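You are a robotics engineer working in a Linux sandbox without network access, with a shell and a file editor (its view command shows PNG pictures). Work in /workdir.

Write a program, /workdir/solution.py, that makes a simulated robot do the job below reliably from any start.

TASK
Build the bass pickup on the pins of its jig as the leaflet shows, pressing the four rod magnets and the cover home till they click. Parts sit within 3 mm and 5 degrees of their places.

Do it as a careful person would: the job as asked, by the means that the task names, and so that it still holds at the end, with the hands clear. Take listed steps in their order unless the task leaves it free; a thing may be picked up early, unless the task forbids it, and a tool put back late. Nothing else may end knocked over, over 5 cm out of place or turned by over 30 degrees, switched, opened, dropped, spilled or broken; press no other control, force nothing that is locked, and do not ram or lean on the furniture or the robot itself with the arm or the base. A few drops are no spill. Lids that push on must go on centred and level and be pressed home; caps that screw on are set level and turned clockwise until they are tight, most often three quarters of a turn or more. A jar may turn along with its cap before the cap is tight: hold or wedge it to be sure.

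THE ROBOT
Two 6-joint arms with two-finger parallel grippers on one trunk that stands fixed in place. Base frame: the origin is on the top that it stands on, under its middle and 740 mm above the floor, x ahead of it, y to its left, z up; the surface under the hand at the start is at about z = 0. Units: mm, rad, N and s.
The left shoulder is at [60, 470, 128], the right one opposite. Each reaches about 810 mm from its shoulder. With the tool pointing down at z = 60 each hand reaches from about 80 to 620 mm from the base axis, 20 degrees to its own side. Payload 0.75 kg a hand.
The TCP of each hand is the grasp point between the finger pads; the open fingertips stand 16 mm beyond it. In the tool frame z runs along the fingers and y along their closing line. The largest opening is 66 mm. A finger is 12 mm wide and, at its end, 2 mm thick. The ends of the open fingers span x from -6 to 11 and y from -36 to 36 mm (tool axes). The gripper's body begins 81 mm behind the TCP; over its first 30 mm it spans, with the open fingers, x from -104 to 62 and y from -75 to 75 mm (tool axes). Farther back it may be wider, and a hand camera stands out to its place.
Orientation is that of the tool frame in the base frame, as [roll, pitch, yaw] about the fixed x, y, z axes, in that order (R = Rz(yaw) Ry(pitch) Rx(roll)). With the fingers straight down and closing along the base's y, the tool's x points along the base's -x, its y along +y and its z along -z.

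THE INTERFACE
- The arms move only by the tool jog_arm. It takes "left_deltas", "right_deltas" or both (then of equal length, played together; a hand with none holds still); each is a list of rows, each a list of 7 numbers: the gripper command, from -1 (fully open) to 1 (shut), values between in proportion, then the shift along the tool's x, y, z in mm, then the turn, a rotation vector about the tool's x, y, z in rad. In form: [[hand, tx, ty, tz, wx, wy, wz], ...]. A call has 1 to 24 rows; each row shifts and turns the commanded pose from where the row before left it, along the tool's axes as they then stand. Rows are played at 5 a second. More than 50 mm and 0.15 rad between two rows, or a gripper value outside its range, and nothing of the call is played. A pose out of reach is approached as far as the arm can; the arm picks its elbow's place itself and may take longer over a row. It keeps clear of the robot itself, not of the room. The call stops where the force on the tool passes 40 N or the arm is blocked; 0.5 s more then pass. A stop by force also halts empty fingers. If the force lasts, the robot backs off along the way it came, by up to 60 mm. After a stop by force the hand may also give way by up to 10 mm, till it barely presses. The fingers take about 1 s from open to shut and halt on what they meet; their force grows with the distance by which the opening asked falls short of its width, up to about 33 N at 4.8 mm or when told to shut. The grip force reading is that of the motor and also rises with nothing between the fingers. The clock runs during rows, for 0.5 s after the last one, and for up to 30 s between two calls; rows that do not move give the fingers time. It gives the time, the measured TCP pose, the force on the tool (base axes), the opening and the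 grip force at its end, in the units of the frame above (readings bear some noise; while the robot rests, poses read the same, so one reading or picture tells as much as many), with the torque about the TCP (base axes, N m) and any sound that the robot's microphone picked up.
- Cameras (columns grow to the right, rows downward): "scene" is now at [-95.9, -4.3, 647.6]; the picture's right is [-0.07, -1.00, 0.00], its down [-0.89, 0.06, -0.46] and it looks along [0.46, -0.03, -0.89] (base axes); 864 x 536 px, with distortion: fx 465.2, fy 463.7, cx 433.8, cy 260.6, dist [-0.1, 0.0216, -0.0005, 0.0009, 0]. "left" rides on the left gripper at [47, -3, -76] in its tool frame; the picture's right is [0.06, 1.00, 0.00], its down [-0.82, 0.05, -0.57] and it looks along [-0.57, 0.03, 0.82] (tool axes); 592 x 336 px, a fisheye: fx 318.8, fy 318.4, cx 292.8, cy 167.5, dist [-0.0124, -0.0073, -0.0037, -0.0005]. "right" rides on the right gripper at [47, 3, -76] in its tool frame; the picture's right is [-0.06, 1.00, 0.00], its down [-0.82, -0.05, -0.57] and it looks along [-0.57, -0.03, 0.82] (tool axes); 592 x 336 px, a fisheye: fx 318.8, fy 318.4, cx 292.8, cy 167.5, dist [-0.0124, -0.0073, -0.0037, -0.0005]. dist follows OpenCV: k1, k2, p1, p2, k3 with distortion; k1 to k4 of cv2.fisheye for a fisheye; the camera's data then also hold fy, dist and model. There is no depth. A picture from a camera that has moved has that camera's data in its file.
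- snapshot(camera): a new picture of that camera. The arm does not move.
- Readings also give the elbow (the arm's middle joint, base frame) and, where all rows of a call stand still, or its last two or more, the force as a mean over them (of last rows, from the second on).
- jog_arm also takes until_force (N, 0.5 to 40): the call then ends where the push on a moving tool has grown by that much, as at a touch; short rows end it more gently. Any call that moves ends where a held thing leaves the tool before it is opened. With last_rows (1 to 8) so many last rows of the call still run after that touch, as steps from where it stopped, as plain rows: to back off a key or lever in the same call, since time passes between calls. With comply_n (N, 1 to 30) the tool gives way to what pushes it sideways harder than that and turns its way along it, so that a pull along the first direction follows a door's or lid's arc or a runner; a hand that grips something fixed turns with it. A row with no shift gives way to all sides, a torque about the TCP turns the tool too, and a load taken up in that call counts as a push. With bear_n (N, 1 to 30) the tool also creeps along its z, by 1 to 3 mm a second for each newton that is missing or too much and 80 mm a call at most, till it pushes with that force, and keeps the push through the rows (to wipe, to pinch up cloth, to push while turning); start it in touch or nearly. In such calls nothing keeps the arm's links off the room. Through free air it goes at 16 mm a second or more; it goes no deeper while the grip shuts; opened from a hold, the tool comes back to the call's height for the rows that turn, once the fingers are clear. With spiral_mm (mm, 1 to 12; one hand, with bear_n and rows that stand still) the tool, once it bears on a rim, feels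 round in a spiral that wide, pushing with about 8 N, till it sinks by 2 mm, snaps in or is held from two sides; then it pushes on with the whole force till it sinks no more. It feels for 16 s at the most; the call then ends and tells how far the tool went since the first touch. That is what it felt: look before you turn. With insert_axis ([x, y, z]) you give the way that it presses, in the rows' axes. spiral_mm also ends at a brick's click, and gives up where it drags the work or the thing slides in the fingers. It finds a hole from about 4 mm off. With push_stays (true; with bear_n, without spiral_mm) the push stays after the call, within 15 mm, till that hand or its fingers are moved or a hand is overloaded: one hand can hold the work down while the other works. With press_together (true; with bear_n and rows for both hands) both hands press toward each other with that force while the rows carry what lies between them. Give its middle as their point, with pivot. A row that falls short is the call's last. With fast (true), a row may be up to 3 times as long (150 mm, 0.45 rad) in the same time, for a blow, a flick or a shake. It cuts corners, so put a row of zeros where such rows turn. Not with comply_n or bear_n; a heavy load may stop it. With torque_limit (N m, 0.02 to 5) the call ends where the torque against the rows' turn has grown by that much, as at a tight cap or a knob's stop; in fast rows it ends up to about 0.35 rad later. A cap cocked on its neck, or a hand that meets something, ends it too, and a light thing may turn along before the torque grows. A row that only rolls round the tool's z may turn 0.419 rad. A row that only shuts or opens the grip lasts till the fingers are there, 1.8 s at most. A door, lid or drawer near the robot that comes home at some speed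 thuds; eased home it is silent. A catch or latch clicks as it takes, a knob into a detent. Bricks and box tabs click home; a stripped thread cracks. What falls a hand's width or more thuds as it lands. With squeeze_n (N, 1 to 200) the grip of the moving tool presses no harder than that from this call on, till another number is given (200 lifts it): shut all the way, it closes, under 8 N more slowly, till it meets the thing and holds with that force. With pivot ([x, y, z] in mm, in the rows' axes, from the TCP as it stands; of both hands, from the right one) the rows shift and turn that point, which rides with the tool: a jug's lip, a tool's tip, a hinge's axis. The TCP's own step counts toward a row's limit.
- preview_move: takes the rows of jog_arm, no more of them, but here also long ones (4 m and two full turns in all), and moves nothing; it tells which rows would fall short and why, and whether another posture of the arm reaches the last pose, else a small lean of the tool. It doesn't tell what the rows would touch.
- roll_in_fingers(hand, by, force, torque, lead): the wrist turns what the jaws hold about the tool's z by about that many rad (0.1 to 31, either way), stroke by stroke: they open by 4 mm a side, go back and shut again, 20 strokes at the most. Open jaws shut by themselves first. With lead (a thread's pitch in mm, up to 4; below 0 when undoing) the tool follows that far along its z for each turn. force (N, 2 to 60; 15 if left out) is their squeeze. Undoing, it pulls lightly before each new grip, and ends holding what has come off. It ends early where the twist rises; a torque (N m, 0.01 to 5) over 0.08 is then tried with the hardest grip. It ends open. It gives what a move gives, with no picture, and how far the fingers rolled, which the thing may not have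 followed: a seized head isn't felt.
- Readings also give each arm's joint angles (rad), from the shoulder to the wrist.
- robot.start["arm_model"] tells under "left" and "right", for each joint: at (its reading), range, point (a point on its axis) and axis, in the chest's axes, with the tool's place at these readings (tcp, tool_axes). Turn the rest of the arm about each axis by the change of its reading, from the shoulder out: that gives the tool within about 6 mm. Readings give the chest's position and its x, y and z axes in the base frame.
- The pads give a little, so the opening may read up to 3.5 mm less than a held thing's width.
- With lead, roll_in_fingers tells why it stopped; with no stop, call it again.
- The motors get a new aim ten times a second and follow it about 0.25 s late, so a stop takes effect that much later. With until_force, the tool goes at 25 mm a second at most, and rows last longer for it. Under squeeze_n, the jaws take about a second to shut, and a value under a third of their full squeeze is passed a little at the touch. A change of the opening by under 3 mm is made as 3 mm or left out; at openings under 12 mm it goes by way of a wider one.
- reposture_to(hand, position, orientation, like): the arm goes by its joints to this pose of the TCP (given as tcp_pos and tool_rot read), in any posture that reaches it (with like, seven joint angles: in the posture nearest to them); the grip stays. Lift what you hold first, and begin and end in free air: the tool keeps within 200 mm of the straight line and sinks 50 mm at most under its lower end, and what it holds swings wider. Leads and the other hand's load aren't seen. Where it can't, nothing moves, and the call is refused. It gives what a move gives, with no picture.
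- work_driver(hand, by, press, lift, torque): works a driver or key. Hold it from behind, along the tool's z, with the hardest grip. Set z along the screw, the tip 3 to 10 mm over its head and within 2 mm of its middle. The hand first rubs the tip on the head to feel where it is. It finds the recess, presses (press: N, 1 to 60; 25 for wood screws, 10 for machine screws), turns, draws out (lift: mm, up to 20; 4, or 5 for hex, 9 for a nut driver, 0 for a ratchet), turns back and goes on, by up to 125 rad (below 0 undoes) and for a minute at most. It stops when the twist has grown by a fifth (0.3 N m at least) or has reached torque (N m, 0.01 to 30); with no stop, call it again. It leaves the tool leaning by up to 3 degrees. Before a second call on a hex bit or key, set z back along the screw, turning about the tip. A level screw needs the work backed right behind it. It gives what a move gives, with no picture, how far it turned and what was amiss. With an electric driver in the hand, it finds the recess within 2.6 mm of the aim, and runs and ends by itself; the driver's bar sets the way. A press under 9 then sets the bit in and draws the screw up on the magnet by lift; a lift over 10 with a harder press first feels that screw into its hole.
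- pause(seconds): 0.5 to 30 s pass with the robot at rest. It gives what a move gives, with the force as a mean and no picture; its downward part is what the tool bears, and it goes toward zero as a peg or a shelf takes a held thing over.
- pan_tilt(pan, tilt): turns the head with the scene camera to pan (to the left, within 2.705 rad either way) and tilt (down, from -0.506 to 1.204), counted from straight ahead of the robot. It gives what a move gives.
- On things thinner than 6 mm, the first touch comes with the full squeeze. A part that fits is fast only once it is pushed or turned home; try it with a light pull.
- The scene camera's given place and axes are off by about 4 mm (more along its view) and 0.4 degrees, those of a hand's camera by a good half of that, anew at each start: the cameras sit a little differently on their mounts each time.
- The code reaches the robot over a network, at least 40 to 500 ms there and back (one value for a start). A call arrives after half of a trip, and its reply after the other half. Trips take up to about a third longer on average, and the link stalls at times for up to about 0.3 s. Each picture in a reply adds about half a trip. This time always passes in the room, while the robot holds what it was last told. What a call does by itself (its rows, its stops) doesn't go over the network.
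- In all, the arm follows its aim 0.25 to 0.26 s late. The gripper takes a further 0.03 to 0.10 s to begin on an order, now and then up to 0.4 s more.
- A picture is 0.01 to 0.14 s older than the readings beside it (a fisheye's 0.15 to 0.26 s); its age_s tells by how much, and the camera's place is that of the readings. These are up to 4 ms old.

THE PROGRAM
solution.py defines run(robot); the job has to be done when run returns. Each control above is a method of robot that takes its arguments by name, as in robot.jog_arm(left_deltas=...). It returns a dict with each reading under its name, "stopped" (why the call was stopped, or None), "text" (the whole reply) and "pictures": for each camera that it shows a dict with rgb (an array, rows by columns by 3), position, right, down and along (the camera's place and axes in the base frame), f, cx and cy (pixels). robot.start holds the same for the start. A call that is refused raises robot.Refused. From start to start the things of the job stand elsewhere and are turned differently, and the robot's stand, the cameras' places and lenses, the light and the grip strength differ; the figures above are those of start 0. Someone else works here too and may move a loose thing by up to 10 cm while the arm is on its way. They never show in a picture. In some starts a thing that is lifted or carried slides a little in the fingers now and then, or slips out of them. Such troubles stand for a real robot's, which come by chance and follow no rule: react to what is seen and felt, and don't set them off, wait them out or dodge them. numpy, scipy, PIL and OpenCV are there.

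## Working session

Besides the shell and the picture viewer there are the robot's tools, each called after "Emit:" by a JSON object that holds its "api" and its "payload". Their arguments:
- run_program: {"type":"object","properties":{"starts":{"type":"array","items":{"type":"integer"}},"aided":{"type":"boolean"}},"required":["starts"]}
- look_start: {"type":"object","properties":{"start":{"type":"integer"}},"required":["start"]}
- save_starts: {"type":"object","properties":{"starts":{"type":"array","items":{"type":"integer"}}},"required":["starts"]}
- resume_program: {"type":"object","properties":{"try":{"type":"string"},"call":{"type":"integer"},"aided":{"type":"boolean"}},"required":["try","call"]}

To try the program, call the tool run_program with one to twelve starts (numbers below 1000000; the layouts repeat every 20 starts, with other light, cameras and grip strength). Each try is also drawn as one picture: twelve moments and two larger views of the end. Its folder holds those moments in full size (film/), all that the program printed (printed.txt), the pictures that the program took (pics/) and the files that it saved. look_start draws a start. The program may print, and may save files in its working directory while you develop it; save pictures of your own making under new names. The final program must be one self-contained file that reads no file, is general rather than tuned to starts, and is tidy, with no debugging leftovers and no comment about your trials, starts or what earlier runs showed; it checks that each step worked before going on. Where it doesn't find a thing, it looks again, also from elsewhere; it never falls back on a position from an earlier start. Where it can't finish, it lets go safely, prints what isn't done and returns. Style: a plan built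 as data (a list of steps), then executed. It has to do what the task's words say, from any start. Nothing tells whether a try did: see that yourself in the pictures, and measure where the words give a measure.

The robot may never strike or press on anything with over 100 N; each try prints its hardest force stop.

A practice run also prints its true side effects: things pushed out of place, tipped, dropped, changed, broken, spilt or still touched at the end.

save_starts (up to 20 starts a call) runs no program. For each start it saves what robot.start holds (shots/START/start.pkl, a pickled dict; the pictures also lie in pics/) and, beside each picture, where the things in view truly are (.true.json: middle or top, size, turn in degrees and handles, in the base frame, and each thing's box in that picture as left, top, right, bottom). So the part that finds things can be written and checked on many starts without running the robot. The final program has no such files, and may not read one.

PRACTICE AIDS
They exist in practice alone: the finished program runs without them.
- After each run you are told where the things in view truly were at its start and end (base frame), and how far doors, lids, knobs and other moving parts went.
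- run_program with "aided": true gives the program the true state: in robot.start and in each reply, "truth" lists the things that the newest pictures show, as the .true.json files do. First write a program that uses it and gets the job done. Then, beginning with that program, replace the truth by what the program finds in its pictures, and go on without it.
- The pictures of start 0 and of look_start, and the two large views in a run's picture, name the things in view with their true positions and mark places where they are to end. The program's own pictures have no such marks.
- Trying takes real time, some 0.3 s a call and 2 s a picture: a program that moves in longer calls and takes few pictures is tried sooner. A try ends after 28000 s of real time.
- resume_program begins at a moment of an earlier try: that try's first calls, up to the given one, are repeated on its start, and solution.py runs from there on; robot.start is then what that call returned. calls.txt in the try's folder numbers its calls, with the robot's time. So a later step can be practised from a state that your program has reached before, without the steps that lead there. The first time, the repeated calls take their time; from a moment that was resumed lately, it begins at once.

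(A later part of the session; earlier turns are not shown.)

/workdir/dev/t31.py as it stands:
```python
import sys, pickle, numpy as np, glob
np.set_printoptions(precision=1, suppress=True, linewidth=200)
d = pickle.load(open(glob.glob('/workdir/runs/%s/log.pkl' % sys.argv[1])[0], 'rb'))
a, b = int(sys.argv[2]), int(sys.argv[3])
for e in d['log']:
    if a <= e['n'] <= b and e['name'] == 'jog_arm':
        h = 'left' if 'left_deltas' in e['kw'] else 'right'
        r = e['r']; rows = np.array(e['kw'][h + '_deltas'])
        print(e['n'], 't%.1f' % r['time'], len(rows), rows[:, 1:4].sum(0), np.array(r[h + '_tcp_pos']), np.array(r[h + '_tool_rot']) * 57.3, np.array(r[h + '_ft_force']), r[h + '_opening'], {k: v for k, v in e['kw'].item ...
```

```bash
cd /workdir/dev; grep -H "pop" /workdir/runs/034*/out.txt | sed 's/.*start//' | cut -c1-140; for a in "123 455 466" "133 483 492" "127 436 442" "120 450 458" "122 472 478"; do set -- $a; echo $1; python3 t31.py 034_start$1 $2 $3 | cut -c1-150; done
```

```text
120/out.txt:    #452  {' first touch': [1.1, -0.4, 0.0], 'heard': 'pop'}
120/out.txt:    #631  {'heard': 'pop, snap'}
122/out.txt:    #475  {'heard': 'pop, pop, pop, snap, pop'}
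123/out.txt:    #465 the force on the tool changed by as much {'heard': 'pop, pop, pop, pop'}
127/out.txt:    #438  {' first touch': [-1.0, 0.0, -4.4], 'heard': 'pop'}
133/out.txt:    #486  {'heard': 'pop'}
123
455 t710.3 3 [ 0.7 -1.1 -1.6] [267.5 -69.9  60.5] [-179.6  -11.7  -91.8] [-3.2  7.7 -0.2] 24.8 {}  
456 t711.8 3 [-0.2 -0.5  0.5] [267.6 -69.9  60.1] [-179.6  -11.7  -91.7] [-4.1  8.5 -0.7] 24.8 {}  
457 t713.2 3 [0.7 0.6 0.2] [267.4 -69.5  58.8] [-179.7  -11.5  -91.7] [-1.4  4.1  2.2] 24.8 {}  
458 t714.6 3 [-0.6  0.3  2.1] [267.8 -70.6  58.7] [-179.6  -11.8  -91.7] [0.8 1.7 3.5] 24.8 {}  
459 t716.0 3 [-1.2 -0.3 -2.5] [267.9 -70.6  58.5] [-179.6  -11.8  -91.7] [ 3.8 -7.8  6.9] 24.8 {}  
461 t720.9 16 [0. 0. 0.] [269.2 -70.6  58.1] [-179.3  -12.   -91.7] [ 3.1 -5.7  9. ] 24.8 {'bear_n': 6}  
462 t722.2 3 [ 1.9 -0.1 -8.8] [269.2 -70.5  58.2] [-179.3  -12.   -91.8] [-0.3  0.9  2.3] 24.8 {'until_force': 0.5}  by as much as was asked; the comm
464 t727.2 16 [0. 0. 0.] [268.4 -70.6  54.4] [-179.4  -12.3  -92. ] [-0.8 -0.2 14.3] 24.8 {'bear_n': 9}  
465 t728.1 3 [ 1.9 -0.1 -8.8] [268.  -70.8  54.7] [-179.4  -12.4  -92. ] [-4.8 10.  -2.2] 24.8 {'until_force': 0.5} pop, pop, pop, pop by as much as w
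133
483 t754.9 16 [0. 0. 0.] [371.1 -67.9  50.1] [-176.5  -19.   -92.2] [ 6.  -7.5  8.8] 24.8 {'bear_n': 6}  
484 t756.2 3 [ 2.9 -0.5 -8.5] [371.  -68.   50.2] [-176.5  -19.   -92.2] [ 2.4 -2.9  3.3] 24.8 {'until_force': 0.5}  by as much as was asked; the comm
486 t761.0 16 [0. 0. 0.] [370.1 -68.3  46.5] [-176.4  -19.5  -92.2] [-0.5  1.6 13.2] 24.8 {'bear_n': 9} pop 
487 t761.9 3 [ 3.  -0.5 -8.5] [369.9 -68.3  46.5] [-176.4  -19.5  -92.2] [-2.4  2.5  3.8] 24.8 {'until_force': 0.5}  by as much as was asked; the comm
489 t763.8 3 [ 3.  -0.5 -8.5] [369.9 -67.4  47.7] [-176.4  -19.1  -92.4] [-4.5  6.4 -0.1] 24.8 {'until_force': 0.5}  by as much as was asked; the comm
490 t765.0 2 [-0.8  0.2 -0.3] [370.  -66.7  48.2] [-176.3  -18.9  -92.5] [-7.3 10.9 -1.6] 24.8 {}  
491 t767.1 6 [0. 0. 0.] [371.1 -66.5  49.8] [-176.   -18.7  -92.7] [-4.2  7.2 -0.5] 36.0 {}  
492 t768.5 3 [  3.1  -2.3 -24.5] [371.6 -62.4  55.2] [-176.4  -18.3  -92.3] [  8.3 -12.5  -1.2] 36.0 {}  
127
436 t588.0 3 [ 3.2 -2.7  1.8] [271.3  25.3  57.3] [-179.8   -0.7   86.6] [ 3.6 -5.6 11.2] 24.8 {}  
438 t605.4 2 [0. 0. 0.] [270.5  25.2  52.7] [-180.    -0.5   87.7] [-6.  15.3 11.2] 25.0 {'bear_n': 6, 'spiral_mm': 2.0} pop 
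439 t606.4 3 [ 0.1  0.  -9. ] [270.4  25.2  52.7] [-180.    -0.5   87.7] [ 1.1 -3.   3. ] 25.0 {'until_force': 0.5}  by as much as was asked; the comm
441 t608.0 3 [ 0.1  0.  -9. ] [270.4  25.3  52.7] [-180.    -0.5   87.7] [ 0.9 -4.   2.1] 25.0 {'until_force': 0.5}  by as much as was asked; the comm
442 t609.0 2 [ 0.1 -0.1  0. ] [270.4  25.3  52.7] [-180.    -0.5   87.7] [ 2.3 -3.6  2.8] 25.0 {}  
120
450 t638.3 3 [ 0.7 -0.4  2. ] [368.9 -74.5  61.9] [178.5  19.8  90. ] [ 8.1 -9.6  4.7] 24.8 {}  
452 t655.9 2 [0. 0. 0.] [369.9 -74.7  61.8] [178.1  21.8  87.9] [  4.  -11.5  13.6] 24.8 {'bear_n': 6, 'spiral_mm': 2.0} pop 
453 t657.0 3 [-3.3  0.3 -8.3] [369.8 -74.7  61.9] [178.3  21.8  88.5] [ 3.8 -4.9  4.1] 24.8 {'until_force': 0.5}  by as much as was asked; the command
455 t661.4 16 [0. 0. 0.] [370.5 -76.9  62.2] [177.7  22.7  88.2] [  5.7 -10.   10.7] 24.8 {'bear_n': 6}  
456 t662.2 3 [-3.5  0.3 -8.3] [370.3 -76.4  65.3] [178.   22.4  88.2] [-9.2 13.3 -2.1] 24.8 {'until_force': 0.5}  by as much as was asked; the command
458 t663.8 2 [-2.9  1.5 -6.7] [371.1 -76.7  73.4] [177.7  22.3  87.8] [-9.7 14.9 -2.6] 24.8 {}  
122
472 t726.4 3 [ 0.5 -0.9  2.1] [370.3  83.6  53.9] [-179.7   21.   -87.2] [ -9.  -12.8   1.7] 30.9 {}  
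473 t727.7 3 [ 0.9  2.2 -0.2] [370.5  84.6  53.8] [-179.6   21.3  -87.3] [ 6.6  9.  11.1] 30.9 {}  
475 t732.6 16 [0. 0. 0.] [371.3  86.5  51. ] [-178.8   23.1  -87.1] [ -3.5 -12.2  32.4] 30.9 {'bear_n': 28} pop, pop, pop, snap, pop 
476 t733.7 3 [-3.5 -0.2 -8.3] [370.8  86.4  51.4] [-178.9   23.1  -87. ] [-1.7 -2.9  2.6] 30.9 {'until_force': 0.5}  by as much as was asked; the comm
477 t734.9 3 [-3.5 -0.2 -8.3] [370.7  86.2  51.2] [-178.9   23.   -87. ] [2.4 2.8 1.5] 30.9 {'until_force': 0.5}  by as much as was asked; the command
478 t736.0 2 [ 0.2  0.6 -0.1] [370.7  86.2  51.2] [-178.9   23.   -87. ] [2.  2.2 2. ] 30.9 {}  
```

```bash
cd /workdir/dev; cat > tr.sh <<'E'
#!/bin/bash
# troubles and odd events of a batch
for d in /workdir/runs/$1_start*; do s=$(grep '^    #' $d/out.txt | grep -o "snap" | wc -l); p=$(grep '^    #' $d/out.txt | grep -o "pop" | wc -l); echo "== ${d##*start} snaps $s pops $p done $(grep -c '^done' $d/out.txt)"; grep -v '^ \|^cal\|^done\|^#[0-9]* S' $d/out.txt | sed 's/ pressed into the long plate//g; s/ onto the magnets//; s/ round the magnets//' | cut -c1-150 | uniq -c | sed 's/^ *1 //; s/^ *//'; grep "pop\|leant\|thud\|blocked\|c False\|left the\|passed\|hardest\|out of reach" $d/out.txt | grep '^ ' | sed 's/  */ /g' | cut -c1-130 | head -${2:-8}; done
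E
for b in 030 032 034; do ./tr.sh $b | grep == | tr '\n' ' '; echo; done;  sed -n '/#631/,$p' /workdir/runs/034_start120/out.txt | sed 's/  */ /g'
```

```text
== 100 snaps 5 pops 0 done 8 == 101 snaps 4 pops 0 done 7 == 102 snaps 6 pops 2 done 8 == 103 snaps 5 pops 0 done 8 == 104 snaps 3 pops 1 done 2 == 105 snaps 5 pops 4 done 8 == 106 snaps 5 pops 0 done 8 == 107 snaps 5 pops 0 done 8 
== 108 snaps 5 pops 0 done 8 == 109 snaps 1 pops 0 done 2 == 110 snaps 5 pops 0 done 8 == 111 snaps 5 pops 0 done 8 == 112 snaps 5 pops 0 done 8 == 113 snaps 5 pops 0 done 8 == 114 snaps 5 pops 0 done 8 == 115 snaps 5 pops 0 done 8 == 116 snaps 5 pops 0 done 8 == 117 snaps 3 pops 0 done 4 == 119 snaps 1 pops 0 done 2 == 121 snaps 6 pops 1 done 8 
== 120 snaps 7 pops 2 done 8 == 122 snaps 9 pops 4 done 8 == 123 snaps 9 pops 4 done 8 == 124 snaps 5 pops 0 done 8 == 125 snaps 5 pops 0 done 8 == 126 snaps 5 pops 0 done 8 == 127 snaps 6 pops 1 done 8 == 129 snaps 4 pops 0 done 6 == 133 snaps 6 pops 1 done 8 == 137 snaps 5 pops 0 done 8 == 138 snaps 5 pops 0 done 8 == 139 snaps 5 pops 0 done 8 
 #631 {'heard': 'pop, snap'}
 #632 the force on the tool changed by as much {}
 p 28 F[ 1.2 -0.7 3.6]
 #633 the force on the tool changed by as much {}
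 s #638 cover m0.80 [-0.5 0. 1. 0.4]
 c True
 t True 8 [ 0.2 0.1 -1.3 -0.8 -0.5 0.1] F[ 8.7 10. 5.1]
 #656 the force on the tool changed by as much {}
 p 30 F[-0.4 -1.1 4.1]
 t True 9 [ 0.4 -0.1 -0.3 -0.8 -0.7 0. ] F[5.3 4.5 8.2]
 #677 the force on the tool changed by as much {}
 p 12 F[-3.6 -4.6 -1.3]
 t True 9 [ 0.7 -1.1 -0.6 -0.5 -0.6 -0.2] F[3.9 5.4 7.5]
 #698 the force on the tool changed by as much {}
 p 12 F[-4.2 -5.6 -2. ]
 t True 11 [ 0.6 -0.7 -0.7 -0.5 -0.2 0.1] F[ 4.2 5.9 10.5]
 #721 the force on the tool changed by as much {}
 p 12 F[-5.3 -7.4 -2.3]
 #743 {'heard': 'snap'}
 t True 13 [ 0.4 -0.7 -0. -0.3 -0.1 -0.3] F[ 4.8 7. 11.9]
 #746 the force on the tool changed by as much {}
 p 12 F[-4.4 -4.8 -1.6]
done: cover pressed on
```

```bash
cd /workdir/dev; wc -l p*.py devtail.py; cat p8_arm.py
```

```text
  210 p10_grasp.py
  328 p11_job.py
  168 p1_geom.py
  118 p2_shapes.py
  148 p3_view.py
   67 p4_parts.py
   66 p5_chart.py
   80 p6_survey.py
  115 p7_bench.py
  329 p8_arm.py
  134 p9_eyes.py
   28 plot.py
   73 devtail.py
 1864 total


# ---------------------------------------------------------------- the arms

DRAWS = np.random.default_rng(0).normal(size=(200, 1, 6))
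DRAWS = (DRAWS * [[1], [-1]]).reshape(-1, 6)


class Trouble(Exception):
    """A step did not go as planned."""


def backed_off(tool, distance):
    return shifted(tool, distance * unit(0.4 * UP - tool[:3, 2]))


class Arm:
    """One arm. Goals are true poses; the command and the readings are in the motors' own reckoning."""

    PARKED = np.array([0.0, -0.55, 1.9, 0.0, 1.6, 0.0])
    ROW_SHIFT, ROW_TURN, ROWS = 35.0, 0.13, 24
    # A joint slides once its command leads it by more than its play, and creeps by a share of a smaller lead.
    PLAY = np.array([[-3, -24, -9, -2.7, -4.2, -2.8], [3, 14.5, 7, 2.7, 4.4, 2.8]]) / 1000
    CREEP = np.array([0.08, 0.025, 0.06, 0, 0, 0])
    LEAD_PER_TORQUE = np.array([7, 12, 7.7, 40, 16, 0]) / 1000
    LEAD_DOUBT = np.array([0.7, 1.4, 1.8, 1.2, 1.5, 1.0]) / 1000
    TORQUE_TRUST = {"shifted": np.array([0.3, 0.25, 0.25, 0.4, 0.4, 0]),
                    "turned": np.array([0.3, 0.5, 0.8, 0.6, 0.9, 0])}

    def __init__(self, robot, hand, bench):
        self.robot, self.hand, self.bench, self.survey = robot, hand, bench, bench.survey
        self.chain = self.survey.chains[hand]
        self.reply = robot.start
        self.read = self.command = tool_reading(robot.start, hand)
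        self.asked = WIDEST
        self.load, self.grasp = None, None
        self.parked = False

    @property
    def errors(self):
        return self.survey.joint_errors(self.hand)

    @property
    def pose(self):
        return self.chain.pose(self.chain.joints(self.read) + self.errors)

    @property
    def opening(self):
        return self.reply[self.hand + "_opening"]

    @property
    def force(self):
        return np.array(self.reply.get(self.hand + "_mean force", self.reply[self.hand + "_ft_force"]))

    def angles(self, pose):
        """The motors' angles for a true pose, or None if it is out of reach."""
        q = self.chain.joints(pose)
        return None if q is None or self.chain.slack(q - self.errors) < -0.12 else q - self.errors

    def as_read(self, pose):
        q = self.angles(pose)
        if q is None:
            raise Trouble(f"the {self.hand} hand cannot reach its goal")
        return self.chain.pose(q)

    def balls(self, q, opening, load=None):
        """Balls that cover the hand, its load and the forearm at the motors' angles."""
        pose, _, points = self.chain.links(q + self.errors)
        rows = hand_balls(round(opening))
        if load:
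            rows = np.r_[rows, np.insert(apply(load.pose, load.kind.shape.edges[::3, :3]), 3, 1.0, axis=1)]
        forearm = points[2] + np.outer(np.linspace(0.3, 1, 5), points[4] - points[2])
        return np.r_[np.c_[apply(pose, rows[:, :3]), rows[:, 3]], np.insert(forearm, 3, 50.0, axis=1)]

    def rows(self, poses):
        grip = float(np.clip(1 - 2 * self.asked / WIDEST, -1, 1))
        steps = [inverse(before) @ pose for before, pose in zip([self.command] + poses, poses)]
        return [[grip, *step[:3, 3].tolist(), *turn_vector(step[:3, :3]).tolist()] for step in steps]

    def trailing(self, poses):
        """Where the joints come to rest after the commands, each trailing its own by up to its play."""
        q = self.chain.joints(self.read)
        for pose in poses:
            aim = self.chain.joints(pose)
            q = aim - np.clip(aim - q, *self.PLAY)
        return q

    def note(self, reply):
        self.reply, self.read = reply, tool_reading(reply, self.hand)
        self.bench.snaps += str(reply.get("heard")).count("snap")
        self.bench.pops += str(reply.get("heard")).count("pop")
        if self.load and self.opening < self.grasp.span(self.load.kind) - 5:
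            self.load = None

    def reckon(self, before, expected, turned):
        """Mends the estimate of the command by how the joints went and by the torques that they read."""
        q, aim = self.chain.joints(self.read), self.chain.joints(self.command)
        rates = self.chain.jacobian(q, apply(self.read, [0, 0, -self.chain.hand]))
        torques = -rates.T @ np.r_[self.force / 1000, self.reply[self.hand + "_wrist_torque"]]
        lead = aim - (expected if turned else q)
        lead += self.TORQUE_TRUST["turned" if turned else "shifted"] * (torques * self.LEAD_PER_TORQUE - lead)
        if not turned:
            lead += np.where(np.abs(q - before) > 0.003, np.sign(q - before), 0)
        self.command = self.chain.pose(q + np.clip(lead, *self.PLAY))

    def play(self, poses, free=True, **options):
        """Commands the poses in turn; tells why the arm stopped short, if it did."""
        self.parked = False
        for first in range(0, len(poses), self.ROWS):
            part = poses[first:first + self.ROWS]
            rows, before, expected = self.rows(part), self.chain.joints(self.read), self.trailing(part)
            try:
                self.note(self.robot.jog_arm(**{self.hand + "_deltas": rows}, **options))
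            except self.robot.Refused as refusal:
                raise Trouble(f"the {self.hand} arm refused a move: {refusal}")
            self.command = part[-1]
            reason = self.reply["stopped"] or next((key for key in self.reply if "out of reach" in key), None)
            if reason:
                self.command = self.read
                return reason
            if free:
                self.reckon(before, expected, np.abs(rows)[:, 4:].max() > 1e-6)
        return None

    def leading(self, goal, poses=()):
        """The command that takes the joints to a pose as read, after the given commands."""
        q, before = self.chain.joints(goal), self.trailing([self.command, *poses])
        return self.chain.pose(q + np.clip(self.PLAY[1] * (q - before) / 0.003, *self.PLAY))

    def best_shift(self, wanted, weights):
        """The shift of the command that best brings about a small step of the tool, given the joints' play."""
        q = self.chain.joints(self.read)
        rates = self.chain.jacobian(q, self.read[:3, 3])
        joint_rates = np.linalg.inv(rates)[:, :3]
        shifts = np.linalg.inv(joint_rates[:3])
        leads = self.chain.joints(self.command) - q + DRAWS[:10] * self.LEAD_DOUBT
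        best = joint_rates[:3] @ wanted[:3]
        for scatter in (0.015, 0.006, 0.002, 0.0007):
            trials = np.r_[best + scatter * DRAWS[:, :3] * [0.4, 1, 1], [best]]
            lead = leads + (trials @ (joint_rates @ shifts).T)[:, None]
            moves = lead - (1 - self.CREEP) * np.clip(lead, *self.PLAY)
            cost = (((moves @ rates.T - wanted) @ weights.T) ** 2).sum(axis=2).mean(axis=1)
            best = trials[(cost + ((trials * 8) ** 2).sum(axis=1)).argmin()]
        return shifts @ best

    def line(self, end, pace=1.0, start=None):
        """Poses from the start, or else the command, straight to the end."""
        start = self.command if start is None else start
        step = offset(end, start)
        count = int(max(norm(step[:3]) / self.ROW_SHIFT, norm(step[3:]) / self.ROW_TURN) / pace) + 1
        return [nudged(start, step * (i + 1) / count) for i in range(count)]

    def sweep(self, waypoints):
        """Joint angles along straight legs through the waypoints, one for each row."""
        path = []
        for start, end in zip(waypoints, waypoints[1:]):
            poses = [self.chain.pose(q) for q in np.linspace(start, end, 9)]
            steps = np.array([offset(after, before) for before, after in zip(poses, poses[1:])])
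            count = 8 * max(np.linalg.norm(steps[:, :3], axis=1).max() / self.ROW_SHIFT,
                            np.linalg.norm(steps[:, 3:], axis=1).max() / self.ROW_TURN)
            path += list(np.linspace(start, end, int(count) + 2)[1:])
        return path

    def allows(self, poses):
        """Whether the robot itself would go through the poses."""
        some = poses[::-1][::-(-len(poses) // self.ROWS)][::-1]
        try:
            reply = self.robot.preview_move(**{self.hand + "_deltas": self.rows(some)})
        except self.robot.Refused:
            return False
        return not any("fall short" in key for key in reply)

    def routes(self, start, end):
        """Waypoints between two postures, the shorter ways first."""
        def raised(q, by):
            return q + [0, -by, 0, 0, by, 0] if q[4] + by < 2 else q + [0, -by, 0, 0, 0, 0]
        yield [start, end]
        for by in (0.08, 0.2, 0.4):
            yield [start, raised(start, by), raised(end, by), end]
        for waist, shoulder, elbow in ((0.6, 0.0, 1.6), (0.5, -0.4, 1.8), (0.3, -0.6, 2.0)):
            for by in (0.1, 0.35):
                turns = [np.array([waist, shoulder, elbow, 0, 1.5, q[5]]) for q in (start, end)]
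                yield [start, raised(start, by), *turns, raised(end, by), end]

    def free_paths(self, start, end):
        """Paths between two postures with the room at each of their rows, the tight ones last."""
        obstacles, opening = self.bench.obstacles(), max(self.opening, self.asked)
        ends = [obstacles.room(self.balls(q, opening, self.load)) for q in (start, end)]
        tight = []
        for waypoints in self.routes(start, end):
            path = self.sweep(waypoints)
            near = np.linalg.norm(np.array(path)[:, None] - [start, end], axis=2)
            rooms = np.array([obstacles.room(self.balls(q, opening, self.load)) for q in path])
            if all(self.chain.slack(q) > -0.13 for q in path):
                if (rooms > np.minimum((ends + 25 * near - 2).min(axis=1), 14)).all():
                    yield path, rooms
                elif (rooms > np.minimum((ends + 10 * near - 3).min(axis=1), 8)).all():
                    tight.append((path, rooms))
        yield from tight

    def way_to(self, end):
        """Poses through free air to the motors' angles, closer together where there is little room; or None."""
        start = self.chain.joints(self.command)
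        for path, rooms in islice(self.free_paths(start, end), 5):
            poses = [self.chain.pose(q) for before, after, room in zip([start] + path, path, rooms)
                     for q in np.linspace(before, after, 2 if room > 28 else 4)[1:]]
            if self.allows(poses):
                return poses
        return None

    def follow(self, poses):
        reason = self.play(poses + poses[-1:]) if poses else "there is no free way"
        if reason:
            raise Trouble(f"the {self.hand} arm did not arrive: {reason}")

    def travel(self, pose):
        self.follow(self.way_to(self.chain.joints(self.as_read(pose))))
        self.go(pose)

    def park(self):
        if not self.parked:
            self.follow(self.way_to(self.PARKED))
            self.parked = True

    def grip(self, opening, rest=5, **options):
        self.asked = opening
        self.play([self.command] * rest, **options)

    def go(self, goal, pace=1.0):
        """Straight to a pose nearby, to within a few millimetres."""
        poses = []
        for pose in self.line(self.as_read(goal), pace, self.read):
            poses += self.line(self.leading(pose, poses), 1.1, poses[-1] if poses else None)
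        self.follow(poses)

    def steer(self, goal, way=-UP, shift=0.5, depth=0.8, rounds=12):
        """Closes in on the goal along the way by pure shifts; tells whether it got there."""
        goal = self.as_read(goal)
        weights = np.diag([1, 1, 1, 15, 15, 15.0])
        weights[:3, :3] -= 0.55 * np.outer(way, way)
        for _ in range(rounds):
            error = offset(goal, self.read)
            along = error[:3] @ way
            aside = norm(error[:3] - along * way)
            if aside < shift and -2 * depth < along < depth:
                return True
            error[:3] -= way * min(max(along, 0), max(0.4 * along - 0.6, 0) + max(aside - shift, 0))
            self.follow(self.line(shifted(self.command, self.best_shift(error, weights))))
        return False

    def look(self):
        """A picture from the hand, with the motors' angles and the camera's true pose."""
        view = View(self.robot.snapshot(camera=self.hand)["pictures"][self.hand])
        view.angles = self.chain.joints(self.read)
        view.pose = self.survey.camera(self.hand, view.angles)
        return view

    def blockers(self):
        """What the fingers and their load hide, in the camera's axes."""
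        solids = finger_solids(self.opening) + (self.load.solids() if self.load else [])
        return moved_solids(solids, inverse(self.survey.mount(self.hand)))

    def bearing(self):
        """By how many N the upward force exceeds what the joints' friction alone could show."""
        rates = self.chain.jacobian(self.chain.joints(self.read), apply(self.read, [0, 0, -self.chain.hand]))
        sinking = np.linalg.solve(rates[:3, :3], -1000 * UP)
        return self.force[2] - (self.PLAY[:, :3] / self.LEAD_PER_TORQUE[:3] * sinking).max(axis=0).sum()

    def touch(self, goal, gate=2.0, aim=0.45, beyond=3.0, push=2.0):
        """Sinks onto the goal, passing the gate's height only within the aim; tells whether anything bore the tool."""
        goal, level = self.as_read(goal), np.inf
        for count in range(60):
            error = offset(goal, self.read)
            height, aside = -error[2], norm(error[:2])
            if self.bearing() > push:
                return True
            if height < -beyond:
                break
            level = min(level, height + 0.5) - 0.7
            if height > gate + 1:
                level = gate + 0.4 * (height - gate - 1)
            elif height > gate - 1 and aside > aim * (1 + count / 25):
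                level = gate
            error[2:] = max(level - height, -8), 0, 0, 0
            self.follow([shifted(self.command, self.best_shift(error, np.diag([1, 1, 0.6, 10, 10, 10])))] * 2)
        return False

    def ease(self):
        """Stops pressing: a stop by force on the way up brings the command back to the tool's height."""
        command = self.command
        if self.play(self.line(shifted(command, 9 * UP), 0.1), False, until_force=0.5):
            self.command = shifted(command, (self.read - command)[2, 3] * UP)

    def bear(self, force, rows, **options):
        """Bears straight down with so many N, and eases off again."""
        down = (-self.pose[2, :3]).tolist()
        if not self.play([self.command] * rows, False, bear_n=force, insert_axis=down, **options):
            self.command = self.read
            self.ease()

    def feel_in(self, width, force):
        """Bears down and feels round in a spiral till the load sinks in, then pushes it as far as it goes."""
        self.bear(force, 2, spiral_mm=width)

    def push(self, force):
        self.bear(force, 16)

    def rise(self, height):
        """Straight up by short steps, so as to draw the load out of its guides."""
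        start = self.pose
        for level in np.arange(3, height + 3, 3):
            self.steer(shifted(start, level * UP), UP, 0.8, 1.0, 3)

    def take(self, load, grasp):
        self.load, self.grasp = load, grasp

    def let_go(self):
        """Stops pressing, opens the fingers a little and draws them back."""
        self.ease()
        self.play([self.read] * 2)
        self.load = None
        self.grip(min(self.opening + 11, WIDEST), 6)
        self.back_off(12, 0.3)
        self.asked = WIDEST if self.opening > 30 else self.asked
        self.back_off(33, 0.5)

    def back_off(self, distance, pace):
        ways = backed_off(self.pose, distance), shifted(self.pose, distance * UP)
        self.go(max(ways, key=lambda pose: min(self.chain.slack(self.angles(pose)), 0)), pace)
```

```bash
cd /workdir/dev; cat p11_job.py
```

```text
# ---------------------------------------------------------------- the job

class Step(namedtuple("Step", "name kind along height entry caught push clicks")):
    """A part, its seat on the jig, the heights over that where its guides meet and hold it, and the push it takes."""

    @property
    def seat(self):
        return flat(self.along, 0, self.height, 0)


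PLAN = [
    Step("long plate onto the pins", LONG_PLATE, 0.0, BAR_TOP, 8.0, 5.0, 6, False),
    *[Step(f"magnet {number} pressed into the long plate", MAGNET, hole, BAR_TOP + MAGNET_LENGTH / 2, 2.0, -1.0, 9, True)
      for number, hole in enumerate(reversed(HOLES), 1)],
    Step("coil round the magnets", COIL, 0.0, BAR_TOP + 2, 17.0, 13.0, 5, False),
    Step("short plate onto the magnets", SHORT_PLATE, 0.0, BAR_TOP + 13, 6.0, 4.3, 6, False),
    Step("cover pressed on", COVER, 0.0, BAR_TOP + 2, 13.0, 8.0, 28, True),
]


Offer = namedtuple("Offer", "arm goal snaps pops")


class Builder:
    """Carries out the steps of a plan."""

    ATTEMPTS = 12
    SEARCH_POSTURES = np.array([[1.15, 0.1, 1.45, 0, 1.6, 0], [0.8, 0.25, 1.2, 0, 1.8, 0], [0.6, -0.2, 1.8, 0, 1.6, 0]])

    def __init__(self, robot):
        self.survey = Survey(robot.start)
        self.bench = Bench(self.survey)
        self.eyes = Eyes(robot, self.bench)
        self.arms = [Arm(robot, hand, self.bench) for hand in HANDS]
        self.planner = Planner(self.arms, self.bench)
        self.offer = None
        self.pops_mended = 0

    def wanted(self, steps):
        kinds = [LEAFLET, BOARD, RACK] + sorted((step.kind for step in steps), key=PARTS.index)
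        return {kind: kinds.count(kind) for kind in kinds}

    def prepare(self, steps):
        """Finds the jig and the things, and learns how far off each hand's readings are."""
        for arm in self.arms:
            arm.park()
        self.eyes.find_jig()
        self.eyes.look_over(self.wanted(steps))
        for arm in self.arms:
            self.calibrate(arm)
            arm.park()

    def lookouts(self, arm, room):
        """The motors' angles for views of the jig from all sides, with so much room round the hand."""
        obstacles = self.bench.obstacles()
        for heading, lean in product(range(0, 360, 30), (-35, -15, 0, 20, 42)):
            rotation = tool_axes(heading * DEG, lean * DEG)
            for distance in (86, 106, 126):
                q = arm.angles(frame(self.survey.jig[:3, 3] + 25 * UP - rotation @ [-15, 0, distance], rotation))
                if arm.chain.slack(q) > 0.1 and obstacles.room(arm.balls(q, WIDEST)) > room:
                    yield (heading, lean), q
                    break

    def calibrate(self, arm):
        """Looks at the jig from where the most is to be learnt, till four looks have fitted."""
        used, good = set(), 0
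        for count in range(10):
            here = arm.chain.joints(arm.command)

            def worth(lookout):
                (_, lean), q = lookout
                gain = np.linalg.slogdet(self.survey.doubt(self.survey.expect(arm.hand, q)[1]))[1]
                return (gain if good else -abs(lean) * DEG) - 0.15 * np.abs(q - here).max()
            for name, q in sorted(self.lookouts(arm, 24 if good else 32), key=worth, reverse=True):
                way = name not in used and arm.way_to(q)
                used.add(name)
                if way:
                    arm.follow(way + way[-1:])
                    good += self.eyes.sight_jig(arm, max(0.72 - 0.06 * (count - good), 0.5))
                    break
            if good == 4:
                return
        raise Trouble(f"the {arm.hand} hand does not make out the jig")

    def search(self, kind):
        """Looks for a part that the head does not see from the hands, high over the bench."""
        for arm, posture in product(self.arms, self.SEARCH_POSTURES):
            way = not self.bench.all(kind) and arm.way_to(posture)
            if way:
                arm.follow(way + way[-1:])
                self.eyes.look_for(arm, kind)
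                arm.park()

    def choose(self, step):
        """The cheapest move toward a step that the robot agrees to, and the way to its start."""
        things = self.bench.all(step.kind)
        if not things:
            raise Trouble(f"no {step.kind.name} is to be seen")
        ways = {}
        for move in islice(self.planner.moves(things, step.seat), 60):
            arm, tool, end = move.grasp.arm, move.grasp.tool(move.thing), self.planner.destination(move)
            if move.grasp not in ways:
                reached = [arm.as_read(pose) for pose in (backed_off(tool, HOVER), shifted(tool, 3 * UP))]
                ways[move.grasp] = arm.allows(reached) and arm.way_to(arm.chain.joints(reached[0]))
            if ways[move.grasp] and arm.allows([arm.as_read(shifted(end, lift * UP)) for lift in (HOVER, 3)]):
                return move, ways[move.grasp]
        raise Trouble(f"neither hand can get at the {step.kind.name}")

    def spot(self, arm, thing):
        """Looks at a thing from the hand, and raises Trouble if it is no longer there."""
        view = arm.look()
        if not self.eyes.sight(arm, thing, view, self.bench.solids(thing)):
            self.eyes.misses.append(thing.place)
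            self.bench.things.remove(thing)
            raise Trouble(f"the {thing.kind.name} is not where it was")
        return view

    def fetch(self, move, way):
        """Takes the thing and lifts it."""
        thing, grasp, arm = move.thing, move.grasp, move.grasp.arm
        planned = grasp.cost(thing, self.bench.obstacles(thing))
        arm.follow(way)
        view = self.spot(arm, thing)
        for other in self.bench.things:
            if other is not thing and other.kind is not LEAFLET and other.gap(thing.place) < thing.kind.length / 2 + 15:
                self.eyes.sight(arm, other, view, self.bench.solids(other))
        cost, grasp = self.planner.fitted(grasp, thing, self.bench.obstacles(thing), not isinstance(move.goal, Thing))
        if cost > planned + 2:
            raise Trouble(f"the hand has less room at the {thing.kind.name} than it seemed")
        span = grasp.span(thing.kind)
        arm.asked = span + grasp.gap
        arm.go(backed_off(grasp.tool(thing), 22))
        self.spot(arm, thing)
        tool = grasp.tool(thing)
        if bite_of(thing) == 0:
            arm.touch(tool, gate=12 if grasp.gap < 14 else 4, aim=0.6 if grasp.gap < 14 else 1.0, beyond=4)
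        else:
            arm.steer(tool, unit(tool[:3, 3] - backed_off(tool, 1)[:3, 3]), 0.7, 0.5, 7)
        thing.spread = thing.spread + spread_of([0.7, 0.7, 0], [0, 0, 1])
        self.eyes.sight(arm, thing, arm.look(), self.bench.solids(thing))
        miss = offset(arm.pose, grasp.tool(thing))
        if miss[2] > 5.5 or norm(miss[:2]) > 5:
            raise Trouble(f"the fingers did not get round the {thing.kind.name}")
        arm.grip(0, 8)
        if not span - 4 < arm.opening < span + 1.5:
            raise Trouble(f"the fingers did not close on the {thing.kind.name}")
        self.bench.things.remove(thing)
        hold = inverse(arm.pose) @ thing.pose
        hold = hold if grasp.endwise else squared(thing.kind, hold)
        arm.take(Thing(thing.kind, hold, spread_of(1.5, [0.5, 2, 0.5])), grasp)
        arm.go(shifted(arm.pose, 50 * UP), 0.5)
        return grasp

    def lay_down(self, arm, tool):
        """Sets the load on the mat with the tool at about the given pose."""
        arm.travel(shifted(tool, HOVER * UP))
        arm.go(shifted(tool, 14 * UP))
        arm.touch(tool, gate=0, aim=3, beyond=8)
        arm.let_go()

    def aim(self, arm, work, goal):
        """Looks at the load and the jig; gives the tool's pose that has the load at its goal on the jig."""
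        view = arm.look()
        self.eyes.sight_load(arm, view)
        self.eyes.sight(arm, work, view)
        return work.pose @ goal @ inverse(upright_hold(arm.load.kind, arm.load.pose))

    def seat(self, step, arm, goal):
        """Brings the load into its seat, and raises Trouble if it will not go in."""
        work = self.bench.work()
        self.eyes.sight_load(arm, arm.look())
        tool = work.pose @ goal @ inverse(upright_hold(step.kind, arm.load.pose))
        arm.travel(shifted(tool, (step.entry + 32) * UP))
        self.offer = Offer(arm, goal, self.bench.snaps, self.bench.pops)
        for attempt in range(4):
            tool = self.aim(arm, work, goal)
            arm.go(shifted(tool, (step.entry + 16) * UP))
            arm.go(shifted(tool, (step.entry + 8) * UP))
            if self.insert(step, arm, work, goal, 2 + 0.5 * attempt):
                return
            arm.rise(tool[2, 3] + step.entry + 4 - arm.pose[2, 3])
        raise Trouble(f"the {step.kind.name} does not go into its seat")

    def has_clicked(self):
        return self.bench.snaps > self.offer.snaps

    def insert(self, step, arm, work, goal, width):
        """One go at the seat from just over it: by sight, then by feel; tells whether the load is home."""
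        arm.touch(self.aim(arm, work, goal), gate=step.entry + 2.5)
        felt, pushes = False, 0
        while not (step.clicks and self.has_clicked()):
            miss = offset(arm.pose, self.aim(arm, work, goal))
            highest = miss[2] + norm(miss[3:5]) * step.kind.length / 2
            if not step.clicks and highest < (3.5 if pushes else 2.5) and norm(miss[:2]) < 2.5:
                break
            stuck = miss[2] > (max(step.caught, 0.5) + 1.5 if felt else step.caught)
            if pushes == 3 or stuck and felt or norm(miss[:2]) > 3 or miss[2] > step.entry + 4:
                return False
            if stuck:
                arm.feel_in(width, step.push)
                felt = True
            else:
                arm.push(min(step.push + 3 * pushes, 30))
                pushes += 1
        return True

    def sight_offer(self, step):
        """The pose of the part in its seat as seen from where the hand is or from elsewhere, or None."""
        arm, goal = self.offer.arm, self.offer.goal
        pose = None if arm.parked else self.eyes.sight_seated(arm, step.kind, goal)
        if pose is None:
            lookouts = [q for (_, lean), q in self.lookouts(arm, 20) if lean >= 0]
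            for q in sorted(lookouts, key=lambda q: norm(q - arm.chain.joints(arm.command)))[2:12:3]:
                way = pose is None and arm.way_to(q)
                if way:
                    arm.asked = WIDEST
                    arm.follow(way + way[-1:])
                    pose = self.eyes.sight_seated(arm, step.kind, goal)
        return pose

    def check(self, step):
        """Tells whether the part that was brought to the seat is home in it, and records it if so."""
        pose = self.sight_offer(step)
        if pose is None and step.clicks and self.has_clicked() and self.bench.pops == self.offer.pops:
            pose = self.offer.goal
        if pose is not None:
            self.bench.built.append(Thing(step.kind, pose))
            if step.clicks and not self.has_clicked():
                self.pops_mended -= 1
        self.offer = None
        return pose is not None

    def press(self, point, force):
        """Presses with shut fingertips on a point that is given in the jig's axes."""
        jig = self.survey.jig
        for _, arm, tool in self.planner.pressings(apply(jig, point), yaw_of(jig) + np.pi / 2 * np.array([1, 3]))[:6]:
            way = arm.way_to(arm.angles(shifted(tool, HOVER * UP)))
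            if way:
                break
        else:
            raise Trouble("no hand can press on the work")
        arm.follow(way)
        work = self.bench.work()
        self.eyes.sight(arm, work, arm.look())
        tool = work.pose @ inverse(jig) @ tool
        arm.grip(0, 7)
        arm.go(shifted(tool, 12 * UP))
        arm.touch(tool, gate=4, aim=0.8)
        arm.push(force)
        arm.go(shifted(arm.pose, HOVER * UP), 0.5)

    def mend(self):
        """Presses on the parts that click, till all that have come loose are heard to go home."""
        pops, snaps = self.bench.pops, self.bench.snaps
        for step, part in reversed(list(zip(PLAN, self.bench.built))):
            if step.clicks and self.bench.snaps - snaps < pops - self.pops_mended:
                self.press(part.place + (MAGNET_LENGTH / 2 if part.kind is MAGNET else part.kind.height) * UP,
                           min(step.push + 3, 30))
                self.clear_hands()
        self.pops_mended = pops

    def attempt(self, steps):
        """Moves one thing toward the first of the steps; tells whether that step is done."""
        step = steps[0]
        if self.offer:
            return self.check(step)
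        self.eyes.look_over(self.wanted(steps), step.kind)
        self.search(step.kind)
        move, way = self.choose(step)
        self.planner.tried.append((move.grasp, move.thing.place))
        grasp = self.fetch(move, way)
        if isinstance(move.goal, Thing):
            self.lay_down(grasp.arm, grasp.toward(move.goal).tool(move.goal))
            self.bench.things.append(move.goal)
            return False
        self.seat(step, grasp.arm, move.goal)
        grasp.arm.let_go()
        return self.check(step)

    def clear_hands(self):
        """Lays down what the hands still hold, and parks them."""
        for arm in self.arms:
            if not arm.parked:
                if arm.load:
                    arm.rise(15)
                    arm.go(shifted(arm.pose, 30 * UP), 0.5)
                    self.lay_down(arm, self.planner.refuge(arm))
                    self.offer = None
                elif arm.pose[2, 3] < 75:
                    arm.let_go()
                arm.asked = WIDEST
                arm.park()

    def carry_out(self, steps):
        """Does the first of the steps, and raises Trouble if it cannot."""
        done, trouble = False, None
        for _ in range(self.ATTEMPTS):
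            try:
                self.clear_hands()
                self.mend()
                if done and self.bench.pops == self.pops_mended:
                    return
                done = done or self.attempt(steps)
            except Trouble as error:
                trouble = error
                print(f"{steps[0].name}: {error}")
        raise Trouble(f"gave up after {self.ATTEMPTS} attempts ({trouble})")

    def give_up(self):
        """Leaves the hands empty and clear, or at least open where they are."""
        try:
            self.clear_hands()
        except Trouble as error:
            print(f"the hands are not clear: {error}")


def run(robot):
    builder, steps = Builder(robot), list(PLAN)
    try:
        builder.prepare(steps)
        while steps:
            builder.carry_out(steps)
            print("done:", steps.pop(0).name)
    except Trouble as error:
        print(f"stopped: {error}; not done: {', '.join(step.name for step in steps)}")
        builder.give_up()
```

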